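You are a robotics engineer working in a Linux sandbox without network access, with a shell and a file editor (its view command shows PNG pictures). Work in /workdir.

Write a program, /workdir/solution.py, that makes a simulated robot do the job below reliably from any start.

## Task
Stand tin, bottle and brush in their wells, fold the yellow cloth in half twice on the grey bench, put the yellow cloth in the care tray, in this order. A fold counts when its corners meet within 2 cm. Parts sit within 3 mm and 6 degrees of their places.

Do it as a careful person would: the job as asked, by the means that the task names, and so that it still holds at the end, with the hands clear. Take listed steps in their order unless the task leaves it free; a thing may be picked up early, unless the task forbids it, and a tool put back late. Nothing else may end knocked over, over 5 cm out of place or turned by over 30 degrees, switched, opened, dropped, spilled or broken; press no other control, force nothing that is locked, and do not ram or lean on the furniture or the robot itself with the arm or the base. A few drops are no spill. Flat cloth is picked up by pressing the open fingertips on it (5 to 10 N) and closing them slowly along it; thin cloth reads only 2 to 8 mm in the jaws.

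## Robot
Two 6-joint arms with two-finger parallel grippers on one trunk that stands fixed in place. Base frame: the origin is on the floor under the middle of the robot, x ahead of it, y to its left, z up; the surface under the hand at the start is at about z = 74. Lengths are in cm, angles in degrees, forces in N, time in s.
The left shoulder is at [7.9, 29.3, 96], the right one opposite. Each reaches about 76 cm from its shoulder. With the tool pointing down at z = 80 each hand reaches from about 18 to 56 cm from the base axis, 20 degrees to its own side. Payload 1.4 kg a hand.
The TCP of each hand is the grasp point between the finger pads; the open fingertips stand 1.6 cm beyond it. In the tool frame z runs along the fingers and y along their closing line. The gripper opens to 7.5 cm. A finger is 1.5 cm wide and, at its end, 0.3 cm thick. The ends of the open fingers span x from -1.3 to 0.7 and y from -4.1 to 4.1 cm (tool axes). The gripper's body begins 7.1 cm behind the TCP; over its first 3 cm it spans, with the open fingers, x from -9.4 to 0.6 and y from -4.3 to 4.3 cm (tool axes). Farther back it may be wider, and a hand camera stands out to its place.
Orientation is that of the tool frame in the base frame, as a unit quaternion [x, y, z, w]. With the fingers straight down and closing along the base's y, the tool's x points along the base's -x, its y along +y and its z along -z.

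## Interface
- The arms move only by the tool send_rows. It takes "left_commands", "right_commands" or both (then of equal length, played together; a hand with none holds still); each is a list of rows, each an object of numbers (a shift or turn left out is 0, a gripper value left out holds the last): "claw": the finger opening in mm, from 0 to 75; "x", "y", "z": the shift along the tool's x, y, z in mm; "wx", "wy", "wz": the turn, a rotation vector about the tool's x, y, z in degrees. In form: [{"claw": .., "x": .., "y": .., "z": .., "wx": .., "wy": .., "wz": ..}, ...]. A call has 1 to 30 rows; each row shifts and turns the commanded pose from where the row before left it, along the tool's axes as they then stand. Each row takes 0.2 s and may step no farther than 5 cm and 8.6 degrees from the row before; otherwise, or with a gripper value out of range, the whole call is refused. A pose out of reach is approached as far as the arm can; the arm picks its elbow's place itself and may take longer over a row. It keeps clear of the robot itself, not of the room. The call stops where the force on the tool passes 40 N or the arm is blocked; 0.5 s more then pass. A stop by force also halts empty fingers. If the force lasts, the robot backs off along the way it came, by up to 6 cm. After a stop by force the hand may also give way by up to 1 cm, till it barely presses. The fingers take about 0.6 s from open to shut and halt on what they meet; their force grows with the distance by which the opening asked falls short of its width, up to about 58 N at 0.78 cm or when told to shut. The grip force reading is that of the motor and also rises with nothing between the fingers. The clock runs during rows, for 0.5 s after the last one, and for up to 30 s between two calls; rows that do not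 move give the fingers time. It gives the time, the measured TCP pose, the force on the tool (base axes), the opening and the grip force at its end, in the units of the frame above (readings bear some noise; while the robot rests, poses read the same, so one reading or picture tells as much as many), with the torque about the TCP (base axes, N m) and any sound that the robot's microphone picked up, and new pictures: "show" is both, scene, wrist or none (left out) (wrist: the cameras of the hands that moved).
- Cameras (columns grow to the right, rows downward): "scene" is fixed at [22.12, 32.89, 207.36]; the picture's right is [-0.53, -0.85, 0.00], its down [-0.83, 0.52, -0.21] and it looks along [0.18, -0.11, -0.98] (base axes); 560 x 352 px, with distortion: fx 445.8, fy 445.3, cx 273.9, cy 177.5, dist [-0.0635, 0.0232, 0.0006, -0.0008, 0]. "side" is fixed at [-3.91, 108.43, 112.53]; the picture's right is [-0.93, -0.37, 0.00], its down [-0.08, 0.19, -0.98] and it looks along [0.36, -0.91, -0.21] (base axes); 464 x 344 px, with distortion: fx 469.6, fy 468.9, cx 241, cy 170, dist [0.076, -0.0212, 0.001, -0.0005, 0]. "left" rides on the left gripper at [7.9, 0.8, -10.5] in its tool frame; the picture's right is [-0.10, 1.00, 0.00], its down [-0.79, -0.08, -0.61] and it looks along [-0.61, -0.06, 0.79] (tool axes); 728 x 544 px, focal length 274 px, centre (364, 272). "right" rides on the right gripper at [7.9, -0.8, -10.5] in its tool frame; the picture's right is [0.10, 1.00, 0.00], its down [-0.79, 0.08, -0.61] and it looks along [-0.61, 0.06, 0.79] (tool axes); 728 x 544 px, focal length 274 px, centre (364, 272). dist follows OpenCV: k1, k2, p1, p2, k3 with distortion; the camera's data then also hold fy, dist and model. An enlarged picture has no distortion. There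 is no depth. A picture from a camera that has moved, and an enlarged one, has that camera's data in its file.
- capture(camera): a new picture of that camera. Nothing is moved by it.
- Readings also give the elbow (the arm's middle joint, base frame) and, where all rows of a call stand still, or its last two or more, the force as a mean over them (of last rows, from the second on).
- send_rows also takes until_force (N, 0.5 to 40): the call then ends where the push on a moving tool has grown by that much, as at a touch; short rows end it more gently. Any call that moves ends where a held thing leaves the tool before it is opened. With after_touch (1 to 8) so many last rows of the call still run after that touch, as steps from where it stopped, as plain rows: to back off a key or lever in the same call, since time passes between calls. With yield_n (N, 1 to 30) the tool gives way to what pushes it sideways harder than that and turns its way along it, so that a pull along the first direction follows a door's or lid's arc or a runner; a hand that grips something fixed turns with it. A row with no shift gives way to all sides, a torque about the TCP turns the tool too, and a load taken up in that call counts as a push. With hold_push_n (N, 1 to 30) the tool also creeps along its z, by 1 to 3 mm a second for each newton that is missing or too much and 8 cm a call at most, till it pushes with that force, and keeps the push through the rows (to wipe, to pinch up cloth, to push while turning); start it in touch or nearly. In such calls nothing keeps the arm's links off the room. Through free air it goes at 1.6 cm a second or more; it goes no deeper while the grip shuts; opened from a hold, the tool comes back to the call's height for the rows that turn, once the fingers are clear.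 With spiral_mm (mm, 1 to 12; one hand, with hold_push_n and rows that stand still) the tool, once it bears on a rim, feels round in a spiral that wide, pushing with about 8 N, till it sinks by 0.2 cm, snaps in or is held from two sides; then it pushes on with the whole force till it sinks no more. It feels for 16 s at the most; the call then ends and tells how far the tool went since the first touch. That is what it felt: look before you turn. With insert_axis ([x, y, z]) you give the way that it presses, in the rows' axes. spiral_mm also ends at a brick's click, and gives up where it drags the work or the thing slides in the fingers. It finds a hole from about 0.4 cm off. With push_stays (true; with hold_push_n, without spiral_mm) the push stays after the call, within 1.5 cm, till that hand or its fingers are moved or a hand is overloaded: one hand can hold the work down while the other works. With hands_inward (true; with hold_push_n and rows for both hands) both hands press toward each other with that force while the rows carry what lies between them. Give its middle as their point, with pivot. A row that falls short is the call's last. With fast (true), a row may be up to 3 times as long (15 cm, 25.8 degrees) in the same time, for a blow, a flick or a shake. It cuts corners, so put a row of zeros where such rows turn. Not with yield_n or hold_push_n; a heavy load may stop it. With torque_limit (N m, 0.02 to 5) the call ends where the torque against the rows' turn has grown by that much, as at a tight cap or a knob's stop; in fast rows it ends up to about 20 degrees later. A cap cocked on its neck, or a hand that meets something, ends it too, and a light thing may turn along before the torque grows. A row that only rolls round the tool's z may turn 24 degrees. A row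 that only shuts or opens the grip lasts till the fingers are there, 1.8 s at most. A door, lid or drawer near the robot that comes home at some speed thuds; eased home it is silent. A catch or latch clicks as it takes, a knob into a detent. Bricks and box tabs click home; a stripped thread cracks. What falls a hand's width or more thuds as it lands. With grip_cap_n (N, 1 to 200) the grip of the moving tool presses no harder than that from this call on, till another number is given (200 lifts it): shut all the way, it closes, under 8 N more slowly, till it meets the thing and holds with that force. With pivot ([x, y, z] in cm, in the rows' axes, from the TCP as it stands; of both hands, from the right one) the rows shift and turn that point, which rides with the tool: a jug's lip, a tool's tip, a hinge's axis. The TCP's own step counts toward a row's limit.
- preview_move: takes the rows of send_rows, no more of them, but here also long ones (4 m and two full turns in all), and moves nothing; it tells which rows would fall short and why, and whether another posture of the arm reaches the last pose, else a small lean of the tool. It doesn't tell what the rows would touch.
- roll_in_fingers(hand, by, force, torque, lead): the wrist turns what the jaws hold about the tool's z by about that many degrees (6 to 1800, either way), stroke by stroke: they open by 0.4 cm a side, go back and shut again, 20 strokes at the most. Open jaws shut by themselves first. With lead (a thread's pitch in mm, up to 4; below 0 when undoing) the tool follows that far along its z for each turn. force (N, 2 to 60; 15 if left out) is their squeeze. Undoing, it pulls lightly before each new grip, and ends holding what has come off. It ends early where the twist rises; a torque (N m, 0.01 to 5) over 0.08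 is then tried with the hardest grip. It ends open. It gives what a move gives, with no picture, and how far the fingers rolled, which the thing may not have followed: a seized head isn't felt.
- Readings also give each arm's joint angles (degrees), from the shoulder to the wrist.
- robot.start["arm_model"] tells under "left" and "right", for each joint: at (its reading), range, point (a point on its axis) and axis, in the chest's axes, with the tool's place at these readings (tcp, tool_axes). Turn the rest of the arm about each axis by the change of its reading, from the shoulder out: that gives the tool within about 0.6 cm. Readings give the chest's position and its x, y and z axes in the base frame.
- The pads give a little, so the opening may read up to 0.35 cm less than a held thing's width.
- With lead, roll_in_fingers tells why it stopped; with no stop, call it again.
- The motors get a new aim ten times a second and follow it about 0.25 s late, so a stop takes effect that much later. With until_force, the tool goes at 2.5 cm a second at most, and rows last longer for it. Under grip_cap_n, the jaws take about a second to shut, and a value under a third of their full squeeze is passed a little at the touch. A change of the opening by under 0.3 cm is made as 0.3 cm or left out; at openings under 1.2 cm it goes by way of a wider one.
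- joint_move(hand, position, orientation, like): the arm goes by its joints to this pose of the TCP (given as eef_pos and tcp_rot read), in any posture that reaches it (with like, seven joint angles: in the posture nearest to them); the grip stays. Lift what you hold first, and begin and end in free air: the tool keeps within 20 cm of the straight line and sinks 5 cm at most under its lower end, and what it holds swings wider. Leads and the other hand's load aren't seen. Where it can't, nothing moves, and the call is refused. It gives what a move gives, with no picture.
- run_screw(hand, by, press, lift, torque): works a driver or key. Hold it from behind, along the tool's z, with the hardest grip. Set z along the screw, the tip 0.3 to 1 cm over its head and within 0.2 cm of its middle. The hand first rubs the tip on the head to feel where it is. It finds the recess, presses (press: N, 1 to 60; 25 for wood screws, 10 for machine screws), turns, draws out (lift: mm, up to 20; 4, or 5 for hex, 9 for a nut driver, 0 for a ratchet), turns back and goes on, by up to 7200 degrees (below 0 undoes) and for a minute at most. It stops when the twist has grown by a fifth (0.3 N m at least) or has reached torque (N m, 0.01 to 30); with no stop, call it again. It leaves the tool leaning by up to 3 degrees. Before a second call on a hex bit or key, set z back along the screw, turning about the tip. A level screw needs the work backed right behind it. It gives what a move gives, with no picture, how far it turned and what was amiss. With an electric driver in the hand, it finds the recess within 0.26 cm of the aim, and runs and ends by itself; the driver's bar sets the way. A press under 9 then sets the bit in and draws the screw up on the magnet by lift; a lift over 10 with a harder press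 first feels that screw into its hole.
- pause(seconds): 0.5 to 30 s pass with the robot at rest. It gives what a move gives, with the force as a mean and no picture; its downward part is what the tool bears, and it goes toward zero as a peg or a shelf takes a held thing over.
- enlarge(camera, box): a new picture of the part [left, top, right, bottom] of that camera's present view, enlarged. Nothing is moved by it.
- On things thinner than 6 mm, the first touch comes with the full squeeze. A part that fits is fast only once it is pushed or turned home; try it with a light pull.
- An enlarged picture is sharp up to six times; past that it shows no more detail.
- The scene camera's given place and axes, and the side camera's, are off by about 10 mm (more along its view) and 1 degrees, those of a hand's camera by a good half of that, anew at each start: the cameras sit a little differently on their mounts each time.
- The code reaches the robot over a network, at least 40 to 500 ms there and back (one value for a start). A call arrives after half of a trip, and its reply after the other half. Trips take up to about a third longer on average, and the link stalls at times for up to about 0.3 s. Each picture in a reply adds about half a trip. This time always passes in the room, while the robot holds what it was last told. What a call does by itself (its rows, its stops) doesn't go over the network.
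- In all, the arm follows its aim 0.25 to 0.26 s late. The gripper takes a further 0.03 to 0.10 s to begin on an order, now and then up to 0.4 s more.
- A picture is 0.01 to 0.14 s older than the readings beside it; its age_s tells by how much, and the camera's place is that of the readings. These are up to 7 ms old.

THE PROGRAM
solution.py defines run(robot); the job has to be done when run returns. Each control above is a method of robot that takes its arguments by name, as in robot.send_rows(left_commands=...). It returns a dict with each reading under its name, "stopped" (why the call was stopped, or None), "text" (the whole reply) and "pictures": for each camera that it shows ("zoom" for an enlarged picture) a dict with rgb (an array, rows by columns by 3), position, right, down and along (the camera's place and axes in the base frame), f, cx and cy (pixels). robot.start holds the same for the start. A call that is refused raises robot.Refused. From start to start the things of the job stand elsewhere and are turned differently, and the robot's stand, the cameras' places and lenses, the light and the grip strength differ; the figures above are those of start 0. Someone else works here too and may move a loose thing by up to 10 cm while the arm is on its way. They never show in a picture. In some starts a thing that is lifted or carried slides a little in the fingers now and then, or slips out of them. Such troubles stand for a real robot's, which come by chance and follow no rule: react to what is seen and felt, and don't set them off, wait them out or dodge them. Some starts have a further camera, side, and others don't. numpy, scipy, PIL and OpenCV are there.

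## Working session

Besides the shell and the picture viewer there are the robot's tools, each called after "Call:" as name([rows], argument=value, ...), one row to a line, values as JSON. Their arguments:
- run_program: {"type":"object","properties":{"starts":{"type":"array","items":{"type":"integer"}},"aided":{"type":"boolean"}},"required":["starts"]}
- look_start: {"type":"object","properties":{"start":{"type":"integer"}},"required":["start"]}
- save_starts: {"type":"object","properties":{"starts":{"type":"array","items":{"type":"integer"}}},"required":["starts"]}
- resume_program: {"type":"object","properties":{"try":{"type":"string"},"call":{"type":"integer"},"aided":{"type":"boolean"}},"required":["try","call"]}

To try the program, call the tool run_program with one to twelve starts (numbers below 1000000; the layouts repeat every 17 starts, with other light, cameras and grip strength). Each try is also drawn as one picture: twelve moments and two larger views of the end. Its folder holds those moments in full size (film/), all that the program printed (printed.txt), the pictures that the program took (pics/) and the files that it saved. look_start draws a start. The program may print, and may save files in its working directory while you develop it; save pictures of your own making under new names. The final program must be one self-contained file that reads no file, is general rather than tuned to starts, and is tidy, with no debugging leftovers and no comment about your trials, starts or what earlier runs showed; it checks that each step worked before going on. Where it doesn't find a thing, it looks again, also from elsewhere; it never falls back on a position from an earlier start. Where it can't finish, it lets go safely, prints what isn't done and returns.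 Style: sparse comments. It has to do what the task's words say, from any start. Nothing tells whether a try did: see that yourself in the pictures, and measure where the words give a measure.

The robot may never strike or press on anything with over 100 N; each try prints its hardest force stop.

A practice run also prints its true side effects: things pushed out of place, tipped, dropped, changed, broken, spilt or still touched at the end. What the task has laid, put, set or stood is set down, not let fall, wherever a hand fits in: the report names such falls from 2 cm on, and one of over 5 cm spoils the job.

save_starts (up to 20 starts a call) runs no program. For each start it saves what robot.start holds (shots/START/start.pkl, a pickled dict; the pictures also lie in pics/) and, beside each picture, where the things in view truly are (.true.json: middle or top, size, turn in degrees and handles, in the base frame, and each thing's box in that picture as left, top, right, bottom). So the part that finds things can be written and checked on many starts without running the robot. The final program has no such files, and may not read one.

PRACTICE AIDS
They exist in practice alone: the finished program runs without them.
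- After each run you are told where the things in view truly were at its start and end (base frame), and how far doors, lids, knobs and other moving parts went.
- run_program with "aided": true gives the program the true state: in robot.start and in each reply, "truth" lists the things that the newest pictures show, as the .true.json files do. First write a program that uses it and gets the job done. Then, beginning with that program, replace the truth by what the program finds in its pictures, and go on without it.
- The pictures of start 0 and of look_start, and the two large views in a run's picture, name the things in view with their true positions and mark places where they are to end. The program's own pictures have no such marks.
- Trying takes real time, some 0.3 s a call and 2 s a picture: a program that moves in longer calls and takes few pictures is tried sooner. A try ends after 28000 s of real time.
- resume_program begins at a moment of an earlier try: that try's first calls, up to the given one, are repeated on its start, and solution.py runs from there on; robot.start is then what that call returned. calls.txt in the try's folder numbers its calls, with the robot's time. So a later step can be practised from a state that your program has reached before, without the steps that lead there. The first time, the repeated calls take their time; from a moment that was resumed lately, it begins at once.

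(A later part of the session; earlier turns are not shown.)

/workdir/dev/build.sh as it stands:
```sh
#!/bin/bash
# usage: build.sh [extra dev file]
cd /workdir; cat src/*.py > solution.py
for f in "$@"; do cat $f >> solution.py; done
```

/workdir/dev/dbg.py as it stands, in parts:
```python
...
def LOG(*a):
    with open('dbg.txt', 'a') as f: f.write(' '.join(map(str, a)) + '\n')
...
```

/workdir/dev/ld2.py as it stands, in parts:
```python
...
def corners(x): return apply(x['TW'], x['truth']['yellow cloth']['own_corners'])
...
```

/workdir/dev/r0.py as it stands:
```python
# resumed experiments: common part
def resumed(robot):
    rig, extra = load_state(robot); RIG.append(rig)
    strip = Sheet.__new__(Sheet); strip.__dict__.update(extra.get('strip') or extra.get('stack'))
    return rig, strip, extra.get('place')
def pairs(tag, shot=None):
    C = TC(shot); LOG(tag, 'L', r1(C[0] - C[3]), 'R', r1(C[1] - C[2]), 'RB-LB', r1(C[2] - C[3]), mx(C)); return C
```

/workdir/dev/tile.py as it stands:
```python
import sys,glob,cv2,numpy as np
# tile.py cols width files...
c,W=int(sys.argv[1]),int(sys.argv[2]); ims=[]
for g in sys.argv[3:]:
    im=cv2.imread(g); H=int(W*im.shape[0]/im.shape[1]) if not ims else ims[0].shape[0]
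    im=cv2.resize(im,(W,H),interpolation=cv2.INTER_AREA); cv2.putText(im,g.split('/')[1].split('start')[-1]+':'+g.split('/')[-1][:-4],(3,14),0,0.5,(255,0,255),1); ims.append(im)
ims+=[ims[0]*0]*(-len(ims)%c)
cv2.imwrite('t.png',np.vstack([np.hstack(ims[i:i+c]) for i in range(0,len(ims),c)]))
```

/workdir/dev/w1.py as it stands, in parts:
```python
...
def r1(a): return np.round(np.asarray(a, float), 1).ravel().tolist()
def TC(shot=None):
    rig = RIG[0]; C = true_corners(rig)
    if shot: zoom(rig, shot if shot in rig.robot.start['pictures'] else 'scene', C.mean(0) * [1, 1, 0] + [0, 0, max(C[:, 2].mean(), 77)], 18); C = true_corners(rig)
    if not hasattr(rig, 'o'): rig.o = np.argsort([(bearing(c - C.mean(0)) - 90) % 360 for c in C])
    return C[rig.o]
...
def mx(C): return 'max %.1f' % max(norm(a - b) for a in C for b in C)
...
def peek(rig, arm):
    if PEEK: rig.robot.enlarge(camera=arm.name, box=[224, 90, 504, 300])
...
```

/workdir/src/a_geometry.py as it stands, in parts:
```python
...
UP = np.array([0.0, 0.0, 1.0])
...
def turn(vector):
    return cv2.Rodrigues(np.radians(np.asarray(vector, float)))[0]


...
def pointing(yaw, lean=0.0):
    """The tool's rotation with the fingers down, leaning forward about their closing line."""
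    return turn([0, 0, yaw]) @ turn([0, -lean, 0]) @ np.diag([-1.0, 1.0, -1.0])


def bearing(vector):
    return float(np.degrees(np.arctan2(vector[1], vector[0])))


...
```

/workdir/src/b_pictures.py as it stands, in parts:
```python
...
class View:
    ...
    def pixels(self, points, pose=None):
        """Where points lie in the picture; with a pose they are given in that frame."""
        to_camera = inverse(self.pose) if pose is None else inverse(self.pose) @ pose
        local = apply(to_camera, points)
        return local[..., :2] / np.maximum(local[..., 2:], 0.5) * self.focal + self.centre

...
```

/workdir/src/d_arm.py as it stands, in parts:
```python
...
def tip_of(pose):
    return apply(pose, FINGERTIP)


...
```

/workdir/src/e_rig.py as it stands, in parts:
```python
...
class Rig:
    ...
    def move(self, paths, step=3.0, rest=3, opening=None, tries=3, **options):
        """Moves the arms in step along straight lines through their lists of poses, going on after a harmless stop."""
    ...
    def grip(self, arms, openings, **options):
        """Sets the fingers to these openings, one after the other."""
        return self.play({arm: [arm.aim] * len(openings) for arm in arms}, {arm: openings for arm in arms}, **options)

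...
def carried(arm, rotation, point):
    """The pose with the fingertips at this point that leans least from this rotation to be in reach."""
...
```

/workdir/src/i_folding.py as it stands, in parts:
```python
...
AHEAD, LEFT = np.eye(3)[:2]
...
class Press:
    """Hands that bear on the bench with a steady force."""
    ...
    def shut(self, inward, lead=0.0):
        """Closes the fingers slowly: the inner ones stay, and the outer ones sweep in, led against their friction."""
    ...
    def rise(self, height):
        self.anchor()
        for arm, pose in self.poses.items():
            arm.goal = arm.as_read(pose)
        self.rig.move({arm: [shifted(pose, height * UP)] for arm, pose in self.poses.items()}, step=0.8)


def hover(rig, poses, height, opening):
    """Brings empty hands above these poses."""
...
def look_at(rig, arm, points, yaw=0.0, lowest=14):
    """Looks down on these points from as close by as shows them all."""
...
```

View /workdir/t.png

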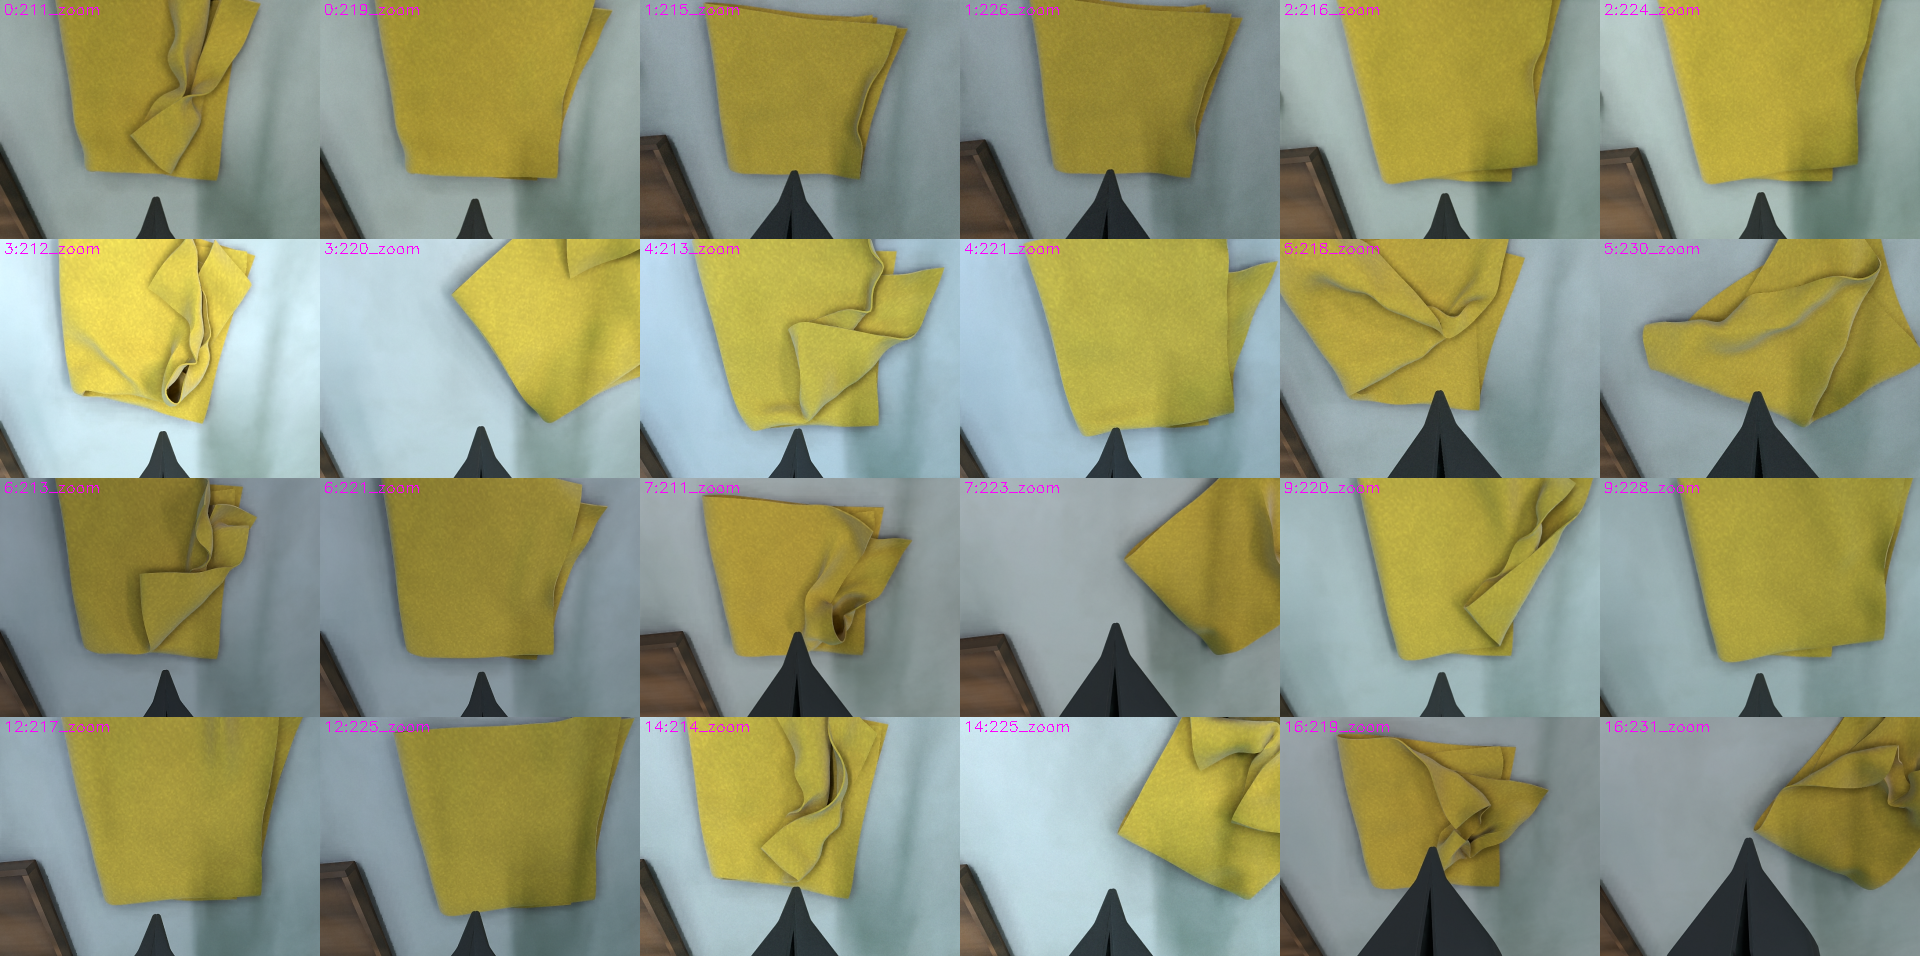

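```bash
cd /workdir; for f in $(ls -tr dev/{x,v,y,cl,c,k}[0-9]*.py); do echo "$(date -r $f +%H:%M) $(basename $f): $(grep -h '^#' $f | head -2 | tr '\n' ' ' | cut -c1-130) | $(grep -ho '^def [a-z_0-9]*' $f | cut -c5- | tr '\n' ' ' | cut -c1-110)"; done; grep -l "would meet" runs/*/dbg.txt | head -20 | tr '\n' ' '
```

```text
21:46 x1.py:  | run 
21:53 x2.py:  | tip_pose run 
22:03 x3.py:  | tip_pose level_pose carried pinch run 
22:11 cl0.py:  | tip_pose tip_of upright level_rotation carried scoop release truth fold1 fold2 carry layout 
22:11 x4.py:  | run 
22:35 x5.py:  | run 
22:50 cl2.py:  | level_pose approach press rise shut slide seen_corners lay fold1c gaps2 fold2c 
22:50 x6.py:  | run 
22:50 cl1.py:  | tip_pose tip_of upright level_rotation carried scoop_pose resync take release truth ordered fold1 gaps2 fold2 
23:13 x7.py:  | _play2 run 
23:23 cl3.py:  | tip_pose tip_of upright on_bench carried level_pose approach truth ordered slide tip_corner seen_corners lay r
23:23 x8.py:  | run 
23:35 x9.py:  | run 
23:54 cl4.py:  | scoop_pose together go rel let_go fold1z fold2z 
23:54 x10.py:  | run 
00:13 x11.py:  | rows_between run 
00:18 cl5.py:  | go rel scoop_pose let_go zfold corner crease fold_one fold_two 
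00:18 x12.py:  | run 
00:33 x13.py:  | run 
01:54 v1.py:  | 
01:54 v2.py:  | 
01:57 v3.py:  | be job 
02:08 v4.py:  | job 
02:24 cl7.py:  | glide turn_strip fold_two 
02:24 x14.py:  | run 
02:44 cl6.py:  | go rel scoop_pose let_go zfold corner lay release fold_one fold_two 
02:56 x16.py:  | run 
03:11 cl8.py:  | rolled lower_side drag fold_two 
03:11 x15.py:  | run 
03:42 v5.py:  | 
04:22 v6.py:  | vw 
04:42 v7.py:  | reach 
04:45 y1.py:  | run 
04:45 v8.py:  | hover  box 
05:46 c2.py:  | scoop3 
06:17 y3.py:  | dab_pose state iron run 
06:42 y2.py:  | run 
06:42 c1.py:  | layout r1  rel wrapf mx _cc g1 sdir peek order stack _take  _four begin 
07:05 y4.py:  | slanted take_top pull_to_edge take_end let_end_go lay_in_four fold_again run 
07:51 v9.py:  | 
08:55 k1.py:  |  fold_once fold_again lay_in_tray stack_now 
11:19 k2.py:  | steer_cloth square_cloth fold_again _tip _grip 
11:19 k3.py:  |  
11:41 k4.py:  |  note top fold_again 
runs/046_start2/dbg.txt runs/046_start5/dbg.txt runs/046_start8/dbg.txt runs/047_start10/dbg.txt runs/047_start3/dbg.txt runs/047_start5/dbg.txt runs/049_start10/dbg.txt runs/049_start9/dbg.txt 
```

```bash
cd /workdir; cat dev/cl7.py | cut -c1-200 | head -50; cat dev/x14.py | cut -c1-200; grep -h "would meet" runs/04[679]*/dbg.txt | cut -c1-260 | head -5; grep -h "TAKE_EDGE top" runs/*/dbg.txt | head -20
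```

```text
def glide(rig, start, end, spin, force=4):
    arms = list(start)
    R0 = {a: upright(a.toward((start[a] + end[a]) / 2) - spin / 2, 5) for a in arms}
    def pose(a, s):
        mid = (1 - s) * sum(start.values()) / 2 + s * sum(end.values()) / 2
        return mid + turn([0, 0, s * spin]) @ (start[a] - sum(start.values()) / 2)
    lean = {}
    for a in arms:
        for l in range(0, 45, 5):
            lean[a] = [tip_pose(pose(a, s), turn(-l * np.r_[heading(a.toward(pose(a, s)) + 90), 0]) @ turn([0, 0, s * spin]) @ R0[a]) for s in np.linspace(0, 1, 6)]
            if all(a.reaches(P) for P in lean[a]): break
    approach(rig, {a: lean[a][0] for a in arms}, 0, 4); p = Press(rig, {a: lean[a][0] for a in arms}, force)
    for k in list(range(1, 6)) + [5]:
        p.adjust(0.5); aims = {}
        for a in arms:
            aims[a] = [between(p.poses[a], lean[a][k], s) @ inverse(p.poses[a]) @ p.aims[a] for s in (0.2, 0.4, 0.6, 0.8, 1, 1)]
            p.aims[a], p.poses[a] = aims[a][-1], lean[a][k]
        rig.play(aims)
    LOG('glide end', [tip_of(a.pose) - pose(a, 1) for a in arms], [a.force for a in arms])
    p.rise(7)
def turn_strip(rig, direction):
    L, R = rig.left, rig.right; C = true_corners(rig)[rig.o]; l, r = on_bench(C[[0, 3]].mean(0)), on_bench(C[[1, 2]].mean(0))
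    u = unit(l - r); v = np.cross(u, UP); start = {L: l - 4 * u + 6 * v, R: r + 4 * u + 6 * v}
    u2 = np.r_[heading(direction), 0]; v2 = np.cross(u2, UP)
    r2 = np.array([max(rig.tray[0, 3] - 24.5 + 2, 26), max(rig.tray[1, 3] + 18 + 3, -4) + 15 * u2[0], BENCH])
    end = {R: r2 + 4 * u2 + 6 * v2}; end[L] = end[R] + norm(start[L] - start[R]) * u2
    glide(rig, start, end, direction - bearing(u)); C2 = truth(rig, 'turned', False)[rig.o]
    u3 = unit(on_bench(C2[[0, 3]].mean(0)) - on_bench(C2[[1, 2]].mean(0)))
    LOG('TURNED', '%.0f' % bearing(u3), 'before', rel(C[[0, 1]] - C[[3, 2]] + BENCH * UP, 0, u), 'after', rel(C2[[0, 1]] - C2[[3, 2]] + BENCH * UP, 0, u3))
    return r2 + 15 * u2 + 7 * v2
class Rest(Press):
    def __init__(self, rig, poses, force):
        self.rig, self.poses, self.force, self.ff = rig, dict(poses), force, 1.6
        self.aims = {a: a.aim for a in poses}
        for _ in range(7):
            if all(abs(force - a.force[2]) < 1.3 for a in poses): break
            self.adjust(0.0); rig.play({a: [self.aims[a]] * 3 for a in poses})
def fold_two(rig, S, middle):
    L, R = arms = rig.left, rig.right; K = find_cloth(rig, middle, 24); C = true_corners(rig)[rig.o]
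    HELD, FREE = [1, 2], [0, 3]; T = lambda idx: true_corners(rig)[rig.o][idx]
    o = on_bench(C[HELD].mean(0)); inw = unit(on_bench(C[FREE].mean(0)) - o); across = np.cross(UP, inw); width = np.sort((o - K) @ across)[2:].mean(); LOG('strip width', width)
    o = o + inw * (((C[HELD] - o) @ inw).max()) + across * ((C[HELD] - o) @ across).min()
    c = {L: o - S['inset'] * across, R: o - (min(width, 15.3) - S['insetR']) * across}
    poses = {a: scoop_pose(a, c[a], inw, bearing(inw) - a.side * 90, S) for a in arms}
    for a, P in poses.items(): rig.jump(a, carried(a, P[:3, :3], tip_of(P) + 12 * UP + 7 * a.side * across))
    go(rig, [{a: shifted(P, 4 * UP) for a, P in poses.items()}], opening=S['depth'] + S['gap'], show='wrist')
    p = Press(rig, poses, S['force'])
    for a in arms:
        t = tips(a); t = t[np.argsort(t @ inw)]; LOG('tips down', a.name, 'lean %.0f' % np.degrees(np.arccos(-poses[a][2, 2])), ((t - c[a]) @ inw).round(2), t[:, 2], a.force)
    p.anchor(); p.shut(S['pace'], {a: S['follow'] * 0.175 * inw for a in arms}); truth(rig, 'shut')
@guarded
def run(robot):
    k = layout(robot); rig = setup(robot)
    S1 = dict(kind='end', depth=3.7, gap=0.7, rise=0.12, follow=1, inset=(2.0, 2.6)[k % 2], force=7, pace=1, hem=(3.0, 1.9), h=1.8, open=4.0, rfollow=1, leans=(10, 15, 20, 25, 30, 35))
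    depth, gap = [(6.3, -0.8), (7.9, -0.8), (7.9, -1.6)][k % 3]
    S2 = dict(depth=depth, gap=gap, rise=0, follow=1, inset=2.0, insetR=2.5, force=7, pace=1, leans=(25, 30, 35), dir=10, drag=17, release=('pinned', 'free')[k // 3 == 2], over=1.5, pin=5, h=2.4)
    V = dict(S1=S1); LOG('V', k, S1['inset'], S2)
    slide(rig, V)
    fold_one(rig, V)
    fold_two(rig, S2, turn_strip(rig, 30))
left hand out of reach, approached as far as the arm can: row 2 (row 2: the arm would meet the other arm; short by 0.9 cm and 0.0 degrees)
left hand out of reach, approached as far as the arm can: row 1 (row 1: the arm would meet the other arm; short by 2.3 cm and 0.0 degrees)
left hand out of reach, approached as far as the arm can: row 1 (row 1: the arm would meet the other arm; short by 0.4 cm and 1.0 degrees)
left hand out of reach, approached as far as the arm can: row 1 (row 1: the arm would meet the other arm; short by 0.3 cm and 0.0 degrees)
right hand out of reach, approached as far as the arm can: row 1 (row 1: the arm would meet the other arm; short by 4.3 cm and 2.0 degrees)
TAKE_EDGE top 0.36 [-2.5, -3.1, 0.8, -0.5, -3.5, -0.9]
TAKE_EDGE top 0.32 [-3.3, -3.8, 0.9, -1.8, -4.3, -2.5]
TAKE_EDGE top 0.35 [-3.7, -4.0, -0.1, -1.5, -4.8, -1.3]
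TAKE_EDGE top 0.47 [-2.6, -3.0, 1.0, -0.7, -3.0, -0.6]
```

```bash
cd /workdir; sed -n 50,80p dev/cl7.py | cut -c1-220; grep -l "strip width" runs/*/dbg.txt | tr '\n' ' '; for f in $(grep -l "strip width" runs/*/dbg.txt | head -8); do echo == $f; sed -n '/^TURNED/,$p' $f | grep -v "^  #" | cut -c1-200 | grep -v "^tips" | head -9; done
```

```text
    p.anchor(); p.shut(S['pace'], {a: S['follow'] * 0.175 * inw for a in arms}); truth(rig, 'shut')
    shut = rel(T(HELD), tip_of(L.pose), inw); side = (T(HELD).mean(0) - tip_of(L.pose)) @ across; hem = (tip_of(L.pose) - T(HELD).mean(0)) @ inw
    p.rise(5, 0.1); truth(rig, 'lift')
    LOG('TAKE2', 'w', L.opening, R.opening, 'shut', shut, 'lift', rel(T(HELD), tip_of(L.pose), inw))
    if min(L.opening, R.opening) < 0.09 or T(HELD)[:, 2].min() < BENCH + 0.8: raise Unfinished('no grip')
    line = tip_of(p.poses[L]) - tip_of(p.poses[R]); span = norm(line[:2]); way = np.r_[heading(S['dir']), 0]; across = np.cross(UP, way)
    near = np.array([max(rig.tray[0, 3] - 24.5 + 4, 28), max(rig.tray[1, 3] + 18 + 4, -3) + 7.5, BENCH])
    spin = turn([0, 0, S['dir'] + 90 - bearing(line)]); R0 = {a: spin @ p.poses[a][:3, :3] for a in arms}
    start = {a: near + a.side * span / 2 * across for a in arms}; n = 30.3 - S['depth'] + 0.7
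    at = lambda base, k, h: {a: carried(a, R0[a], base[a] + k * way + h * UP) for a in arms}
    go(rig, [{a: carried(a, P[:3, :3], on_bench(tip_of(P), 14) + 5 * inw) for a, P in p.poses.items()}, at(start, 5, n), at(start, -3, n + 2.5)], step=1.5, rest=6)
    truth(rig, 'hang'); LOG('HANG2', rel(T(FREE), tip_of(L.pose), way))
    go(rig, [at(start, -1, n - 0.2), at(start, 3.5, n - 3), at(start, S['drag'], n - S['drag'] + 4.0)], step=1.2, show='wrist')
    truth(rig, 'half'); F0 = T(FREE); F = on_bench(F0.mean(0)); LOG('HALF2', rel(F0, tip_of(L.pose), way))
    reach = hem if S['release'] == 'pinned' else S['depth'] - 0.7
    end = {L: F - side * across + reach * way}; end[R] = end[L] - span * across
    if S['release'] == 'pinned':
        go(rig, [at(end, 7, 8.5), at(end, 0, 5), at(end, -S['over'], 3.6), at(end, -S['over'], 2.6)], step=1.0)
        go(rig, [at(end, 0, 1.3)], step=0.6); rig.settle(arms, 0.15, 1.0, 2)
        p = Rest(rig, at(end, 0, 0.8), S['pin']); truth(rig, 'down'); LOG('DOWN2', 'held', rel(T(HELD), F, way), 'free', rel(T(FREE), F, way), 'tip', rel(tip_of(L.pose), F, way))
        p.anchor(); p.fingers([0.5, 1.3], 0.3 * way); p.fingers(list(np.arange(1.65, S['depth'] + S['gap'] + 0.2, 0.35)), 0.175 * way)
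        truth(rig, 'open'); LOG('OPEN2', 'held', rel(T(HELD), F, way), 'free', rel(T(FREE), F, way))
        p.rise(6); rig.look(L)
    else:
        go(rig, [at(end, 6, 8.5), at(end, 1.5, 5), at(end, -0.8, 4), at(end, 0, S['h'])], step=1.0); rig.settle(arms, 0.15, 1.0, 2)
        truth(rig, 'down'); LOG('DOWN2', 'held', rel(T(HELD), F, way), 'free', rel(T(FREE), F, way), 'tip', rel(tip_of(L.pose), F, way))
        let_go(rig, {a: way for a in arms}, dict(open=6.5, rfollow=1))
    for a in arms: rig.move({a: [carried(a, a.pose[:3, :3], on_bench(tip_of(a.pose), 10) + 5 * a.side * across)]}); park(rig, a)
    C = truth(rig, 'fold2', False)
    LOG('GAPS2', 'held', rel(T(HELD), F, way), 'free', rel(T(FREE), F, way), 'max %.1f' % max(norm(a - b) for a in C for b in C))
runs/020_start0/dbg.txt runs/020_start1/dbg.txt runs/020_start10/dbg.txt runs/020_start11/dbg.txt runs/020_start2/dbg.txt runs/020_start3/dbg.txt runs/020_start4/dbg.txt runs/020_start5/dbg.txt runs/020_start6/dbg.txt runs/020_start7/dbg.txt runs/020_start9/dbg.txt runs/029_start0/dbg.txt runs/029_start1/dbg.txt runs/029_start11/dbg.txt runs/029_start2/dbg.txt runs/029_start3/dbg.txt runs/029_start4/dbg.txt runs/029_start5/dbg.txt runs/029_start7/dbg.txt runs/029_start8/dbg.txt runs/029_start9/dbg.txt == runs/020_start0/dbg.txt
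== runs/020_start1/dbg.txt
== runs/020_start10/dbg.txt
== runs/020_start11/dbg.txt
== runs/020_start2/dbg.txt
== runs/020_start3/dbg.txt
== runs/020_start4/dbg.txt
== runs/020_start5/dbg.txt
```

```bash
cd /workdir; for f in runs/029_start*/dbg.txt; do echo == $f; grep -E "^(TURNED|TAKE2|HALF2|GAPS2|UNF|SHORT)" $f | cut -c1-170 | sed 's/[][]//g' | head -6; done 2>&1 | head -70
```

```text
== runs/029_start0/dbg.txt
TURNED 75 before -0.3, 0.6, 0.2, 0.7, -0.5, 1.0 after -0.3, 0.7, 0.2, 0.7, -0.5, 0.6
UNFINISHED reach right 38.94 13.58 74.   164.50325715074774
== runs/029_start1/dbg.txt
TURNED 79 before -0.4, 0.5, 0.3, 0.6, -0.5, 0.7 after 0.1, 0.4, 0.6, 0.3, -0.6, 0.6
UNFINISHED reach right 47.12  1.95 74.   168.83920435766004
== runs/029_start10/dbg.txt
UNFINISHED reach2 left 30.15 35.64 88.06
== runs/029_start11/dbg.txt
TURNED 81 before -0.3, 0.6, 0.5, 0.3, -0.3, 0.6 after -0.3, 1.4, 0.0, 0.3, -0.4, 0.5
UNFINISHED reach right 46.49  3.05 74.   171.11364478374605
== runs/029_start2/dbg.txt
TURNED 77 before -0.4, 0.9, 0.0, 0.3, -1.2, 0.7 after -0.4, 1.6, 0.0, 0.2, -1.2, 0.4
UNFINISHED reach right 40.87  6.75 74.   166.7337106383427
== runs/029_start3/dbg.txt
TURNED 83 before 0.1, 0.3, 0.4, 0.6, -0.6, 0.9 after -0.3, 1.4, 0.0, 0.5, -0.4, 0.7
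UNFINISHED reach right 47.76  2.33 74.   173.04895747674516
== runs/029_start4/dbg.txt
TURNED 77 before 0.0, -0.4, 0.4, 0.5, -0.9, 0.5 after 0.5, -0.2, 0.3, 0.4, -0.8, 0.3
UNFINISHED reach right 43.55  3.04 74.   166.78394413306108
== runs/029_start5/dbg.txt
TURNED 77 before -0.6, 0.5, 0.3, 0.4, -0.6, 0.6 after -0.4, 0.6, 0.6, 0.3, -0.7, 0.4
UNFINISHED reach right 47.98  4.31 74.   166.73139951200352
== runs/029_start6/dbg.txt
UNFINISHED reach2 left 29.99 38.8  88.06
== runs/029_start7/dbg.txt
TURNED 47 before -0.4, 0.2, 0.6, 2.1, -0.8, 2.1 after -0.3, 0.8, 0.0, 2.0, -0.3, 1.8
UNFINISHED reach right 46.62  1.75 74.   146.16493767384318
== runs/029_start8/dbg.txt
TURNED 73 before -0.1, 0.2, 0.3, 0.5, -0.4, 0.7 after -0.1, 0.5, 0.4, 0.3, -0.3, 0.5
UNFINISHED reach right 49.21  4.47 74.   163.439674086791
== runs/029_start9/dbg.txt
TURNED 77 before -0.2, -0.0, 0.2, 0.6, -0.3, 0.5 after -0.1, -0.0, 0.2, 0.4, -0.2, 0.4
UNFINISHED reach right 41.67  2.02 74.   167.03382806583232
```

```bash
cd /workdir; grep -l "TAKE2" runs/*/dbg.txt | sed 's/_start.*//' | uniq -c; for f in runs/020_start{0,1,2}/dbg.txt runs/030_start{0,1,2}/dbg.txt; do echo == $f; grep -E "^(V |TURNED|TAKE2|HALF2|GAPS2|UNF|SHORT|glide)" $f | cut -c1-260 | sed 's/[][]//g' | head -7; done 2>&1 | head -50; sed -n '/^def glide/,/^def turn_strip/p' dev/cl7.py | head -0; grep -n "middle\|tent" dev/cl[0-68].py dev/c[12].py dev/y*.py | grep -i "kind\|mode\|tent" | cut -c1-160 | head
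```

```text
     12 runs/017
     11 runs/020
     12 runs/030
      8 runs/032
== runs/020_start0/dbg.txt
V {'S1': {'kind': 'side', 'depth': 3.4, 'gap': 0.7, 'rise': 0.2, 'follow': 1, 'inset': 2.0, 'force': 6, 'pace': 1, 'hem': 0, 'h': 1.6, 'open': 3.5, 'rfollow': 1}, 'S2': {'kind': 'side', 'depth': 3.4, 'gap': 0.7, 'rise': 0.75, 'follow': 0.8, 'inset': 2.0, 'forc
TAKE2 0 w 0.17 0.19 -1.4, 0.5, 5.6, -3.0, 2.0, 0.1, 
HALF2 -11.5, 1.7, 1.2, -15.4, -12.5, 0.1, 
GAPS2 held -3.2, -0.5, 0.2, 5.3, -5.0, 0.3,  free 4.3, 9.6, 1.3, -1.9, -9.1, 0.2,  max 19.7
== runs/020_start1/dbg.txt
V {'S1': {'kind': 'side', 'depth': 3.9, 'gap': 0.7, 'rise': 0.2, 'follow': 1, 'inset': 2.0, 'force': 6, 'pace': 1, 'hem': 0, 'h': 1.6, 'open': 3.5, 'rfollow': 1}, 'S2': {'kind': 'side', 'depth': 3.9, 'gap': 0.7, 'rise': 0.75, 'follow': 0.8, 'inset': 2.0, 'forc
TAKE2 0 w 0.17 0.22 -2.5, 0.4, 5.0, -3.6, 1.7, 0.1, 
HALF2 -4.5, 0.8, 0.1, -11.9, -6.3, 0.3, 
GAPS2 held -0.1, -2.4, 0.4, 2.4, -7.1, 0.4,  free 2.1, 5.1, 0.1, -3.5, 1.0, 0.2,  max 9.2
== runs/020_start2/dbg.txt
V {'S1': {'kind': 'side', 'depth': 2.6, 'gap': 0.7, 'rise': 0.2, 'follow': 1, 'inset': 2.0, 'force': 6, 'pace': 1, 'hem': 0, 'h': 1.6, 'open': 3.5, 'rfollow': 1}, 'S2': {'kind': 'side', 'depth': 3.4, 'gap': 0.7, 'rise': 0.75, 'follow': 0.3, 'inset': 2.0, 'forc
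TAKE2 0 w 0.14 0.22 -1.1, 0.2, 4.7, -3.2, 1.8, 0.2, 
HALF2 -13.5, 6.1, 0.1, -22.4, -7.7, 0.1, 
GAPS2 held -0.2, -1.7, 2.1, 9.0, -14.7, 4.1,  free 5.3, 7.0, 0.1, -5.4, -5.5, -0.2,  max 21.5
== runs/030_start0/dbg.txt
V 0 2.0 {'inset': 2.5, 'flap': 2.6, 'apex': 9, 'roll': 45, 'roll2': 40, 'h': 1.2}
TAKE2 w 0.0 under 12.2, -2.8, 0.7, 11.9, -2.2, 0.1 shut 12.6, -2.7, 0.7, 12.4, -2.1, 0.1 flap 12.63 12.37 None
GAPS2 held -29.5, -0.5, 0.7, -29.7, 0.2, 0.1 free -0.1, 0.5, 0.4, 0.3, -0.4, 0.1 max 30.0
== runs/030_start1/dbg.txt
V 1 2.6 {'inset': 4.5, 'flap': 2.6, 'apex': 9, 'roll': 45, 'roll2': 40, 'h': 1.2}
TAKE2 w 0.0 under 15.9, -4.5, 0.4, 15.8, -4.5, 0.1 shut 16.8, -4.4, 0.4, 16.8, -4.3, 0.1 flap 16.83 16.81 None
GAPS2 held -29.9, -0.5, 0.4, -30.0, -0.4, 0.1 free -0.4, -0.4, -0.2, 0.2, -0.4, -0.8 max 30.2
== runs/030_start2/dbg.txt
V 2 2.0 {'inset': 7.0, 'flap': 2.6, 'apex': 9, 'roll': 45, 'roll2': 40, 'h': 1.2}
TAKE2 w 0.0 under 12.9, -7.7, 1.0, 12.8, -6.3, 0.1 shut 13.2, -7.6, 1.0, 13.1, -6.2, 0.1 flap 13.18 13.07 None
GAPS2 held -29.6, -0.7, 1.0, -29.7, 0.7, 0.1 free -0.5, -0.4, -1.0, 0.5, 0.4, 0.1 max 30.2
```

```bash
cd /workdir; cat > dev/r2.py <<'E'
OPEN, ROLL, ACROSS = 7.4, 40, 0.0
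def top(rig, middle, tag):
    view = look_at(rig, rig.left, [middle + [-10, -10, 0], middle + [10, 10, 0], middle + [10, -10, 0], middle + [-10, 10, 0]])
    u = view.pixels(np.array([middle]))[0]; u = np.clip(u - [0, 20], [200, 150], [528, 394]).astype(int)
    rig.robot.enlarge(camera='left', box=[int(u[0] - 200), int(u[1] - 150), int(u[0] + 200), int(u[1] + 150)]); LOG(tag, four()); return view
def four(shot=None):
    C = TC(shot); return 'RB', r1(C[2] - C[1]), 'LB', r1(C[3] - C[1]), 'LT', r1(C[0] - C[1]), mx(C)
def tipr(arm, shot=None): return r1(TC(shot) - tip_of(arm.pose))
def fold_middle(rig, strip, place):
    arm, far, way = rig.left, strip.far, strip.right
    point = strip.middle + ACROSS * far
    C = TC(); LOG('MIDDLE', r1((point - C.mean(0))[:2]))
    pose = carried(arm, pointing(bearing(far)), point + 0.3 * UP)
    hover(rig, {arm: pose}, 4, OPEN)
    press = Press(rig, {arm: pose}, 10); press.shut({arm: 0 * way}); peek(rig, arm); LOG('SHUT', arm.opening, tipr(arm, 'side'))
    press.rise(3)
    end = point + ((place - point) @ way - OPEN / 2) * way
    def follow(path, **o):
        rig.move({arm: [carried(arm, turn(roll * far) @ pointing(bearing(far)), end - back * way + h * UP) for back, h, roll in path]}, **o)
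    follow([(12, 8, 0), (17, 16, 0)], step=1.2, rest=5); peek(rig, arm); LOG('HANG', arm.opening, tipr(arm, 'side'))
    follow([(19, 15, 0), (16, 12, 0), (11, 9, 10)], step=1.0); peek(rig, arm); LOG('BRUSH', tipr(arm, 'side'))
    follow([(5, 4.5, ROLL * 0.7), (1, 2.3, ROLL), (0, 2.0, ROLL)], step=1.0); peek(rig, arm); LOG('LAID', four('side'))
    rig.grip([arm], [1.3, 2, 2.5, 2.5, 2.5])
    follow([(-3, 4.5, ROLL), (-5, 9, ROLL / 2)], step=1.0); LOG('LETGO', four('side'))
    top(rig, end - 4 * way, 'TOP')
E
cat > dev/r3.py <<'E'
@guarded
def run(robot):
    rig, strip, place = resumed(robot); pairs('START')
    fold_middle(rig, strip, strip.corners[1] + LEFT)
E
dev/build.sh dev/dbg.py dev/w1.py dev/states.py dev/r0.py dev/r2.py dev/r3.py; python3 -c "import solution"
```

```text
(no output)
```

Call:
resume_program(try="053_start5", call=147, aided=true)

```text
start 5: the program ran to its end; ended at 231 s after 36 calls; force stops 0; side effects: none; picture: runs/060_start5/film.png
truly, at the start (base frame, cm): green wax tin middle [39.3, -16.3, 75.2], turned -105.0 degrees; wooden polishing brush middle [40.0, -29.9, 75.4], turned 47.0 degrees; leather cream bottle middle [40.9, -39.4, 77.4], turned -84.0 degrees; yellow cloth middle [54.2, 11.4, 74.1], its own corners [[38.5, 27.0, 74.1], [38.6, -3.2, 74.1], [69.0, -3.7, 74.1], [68.9, 26.6, 74.1]], 100% lying open; grey bench top [73.7, -9.7, 74.0], turned -90.0 degrees; care tray top [57.5, -17.0, 74.6], turned -90.0 degrees
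truly, at the end (base frame, cm): green wax tin middle [39.3, -16.3, 75.2], turned -105.0 degrees; wooden polishing brush middle [40.0, -29.9, 75.4], turned 47.0 degrees; leather cream bottle middle [40.9, -39.4, 77.4], turned -84.0 degrees; yellow cloth middle [45.4, 7.8, 74.6], its own corners [[37.9, 14.7, 74.3], [39.4, 16.5, 74.1], [39.2, 15.4, 74.4], [38.9, 14.9, 74.9]], 26% lying open; grey bench top [73.7, -9.7, 74.0], turned -90.0 degrees; care tray top [57.5, -17.0, 74.6], turned -90.0 degrees; wooden care tray middle [57.5, -24.2, 75.2], turned -90.0 degrees; rolled leather strap middle [55.0, 20.3, 48.1], turned -90.0 degrees
```

```bash
cd /workdir; d=$(ls -td runs/* | head -1); echo $d; grep -v "^  #" $d/dbg.txt | cut -c1-200; python3 dev/tile.py 4 470 $(ls $d/pics/*_zoom.png | tail -12)
```

```text
runs/060_start5
resumed, off by [-0.01  0.01 -0.01  0.   -0.01 -0.02]
START L [0.4, -0.6, 0.4] R [0.2, -0.2, 0.1] RB-LB [0.5, -30.3, 0.0] max 30.5
MIDDLE [6.7, 0.8]
SHUT 0.29 [-6.8, 10.8, 0.4, -6.0, -12.8, 0.3, -6.4, -13.4, 0.1, -7.0, 11.6, 0.1]
HANG 0.29 [-6.6, 1.9, -10.8, -6.2, -2.9, -12.9, -6.4, -2.8, -13.5, -5.8, 2.0, -11.8]
BRUSH [-6.6, 6.3, -8.7, -6.8, 3.5, -7.4, -6.4, 4.1, -8.8, -6.2, 6.5, -8.8]
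LAID ('RB', [1.5, 1.8, -0.2], 'LB', [1.2, 0.7, 0.1], 'LT', [1.0, 0.2, 0.6], 'max 2.4')
LETGO ('RB', [1.5, 1.8, -0.2], 'LB', [1.3, 0.7, 0.1], 'LT', [1.0, 0.2, 0.6], 'max 2.4')
TOP ('RB', [1.5, 1.8, -0.2], 'LB', [1.3, 0.7, 0.1], 'LT', [1.0, 0.2, 0.6], 'max 2.4')
```

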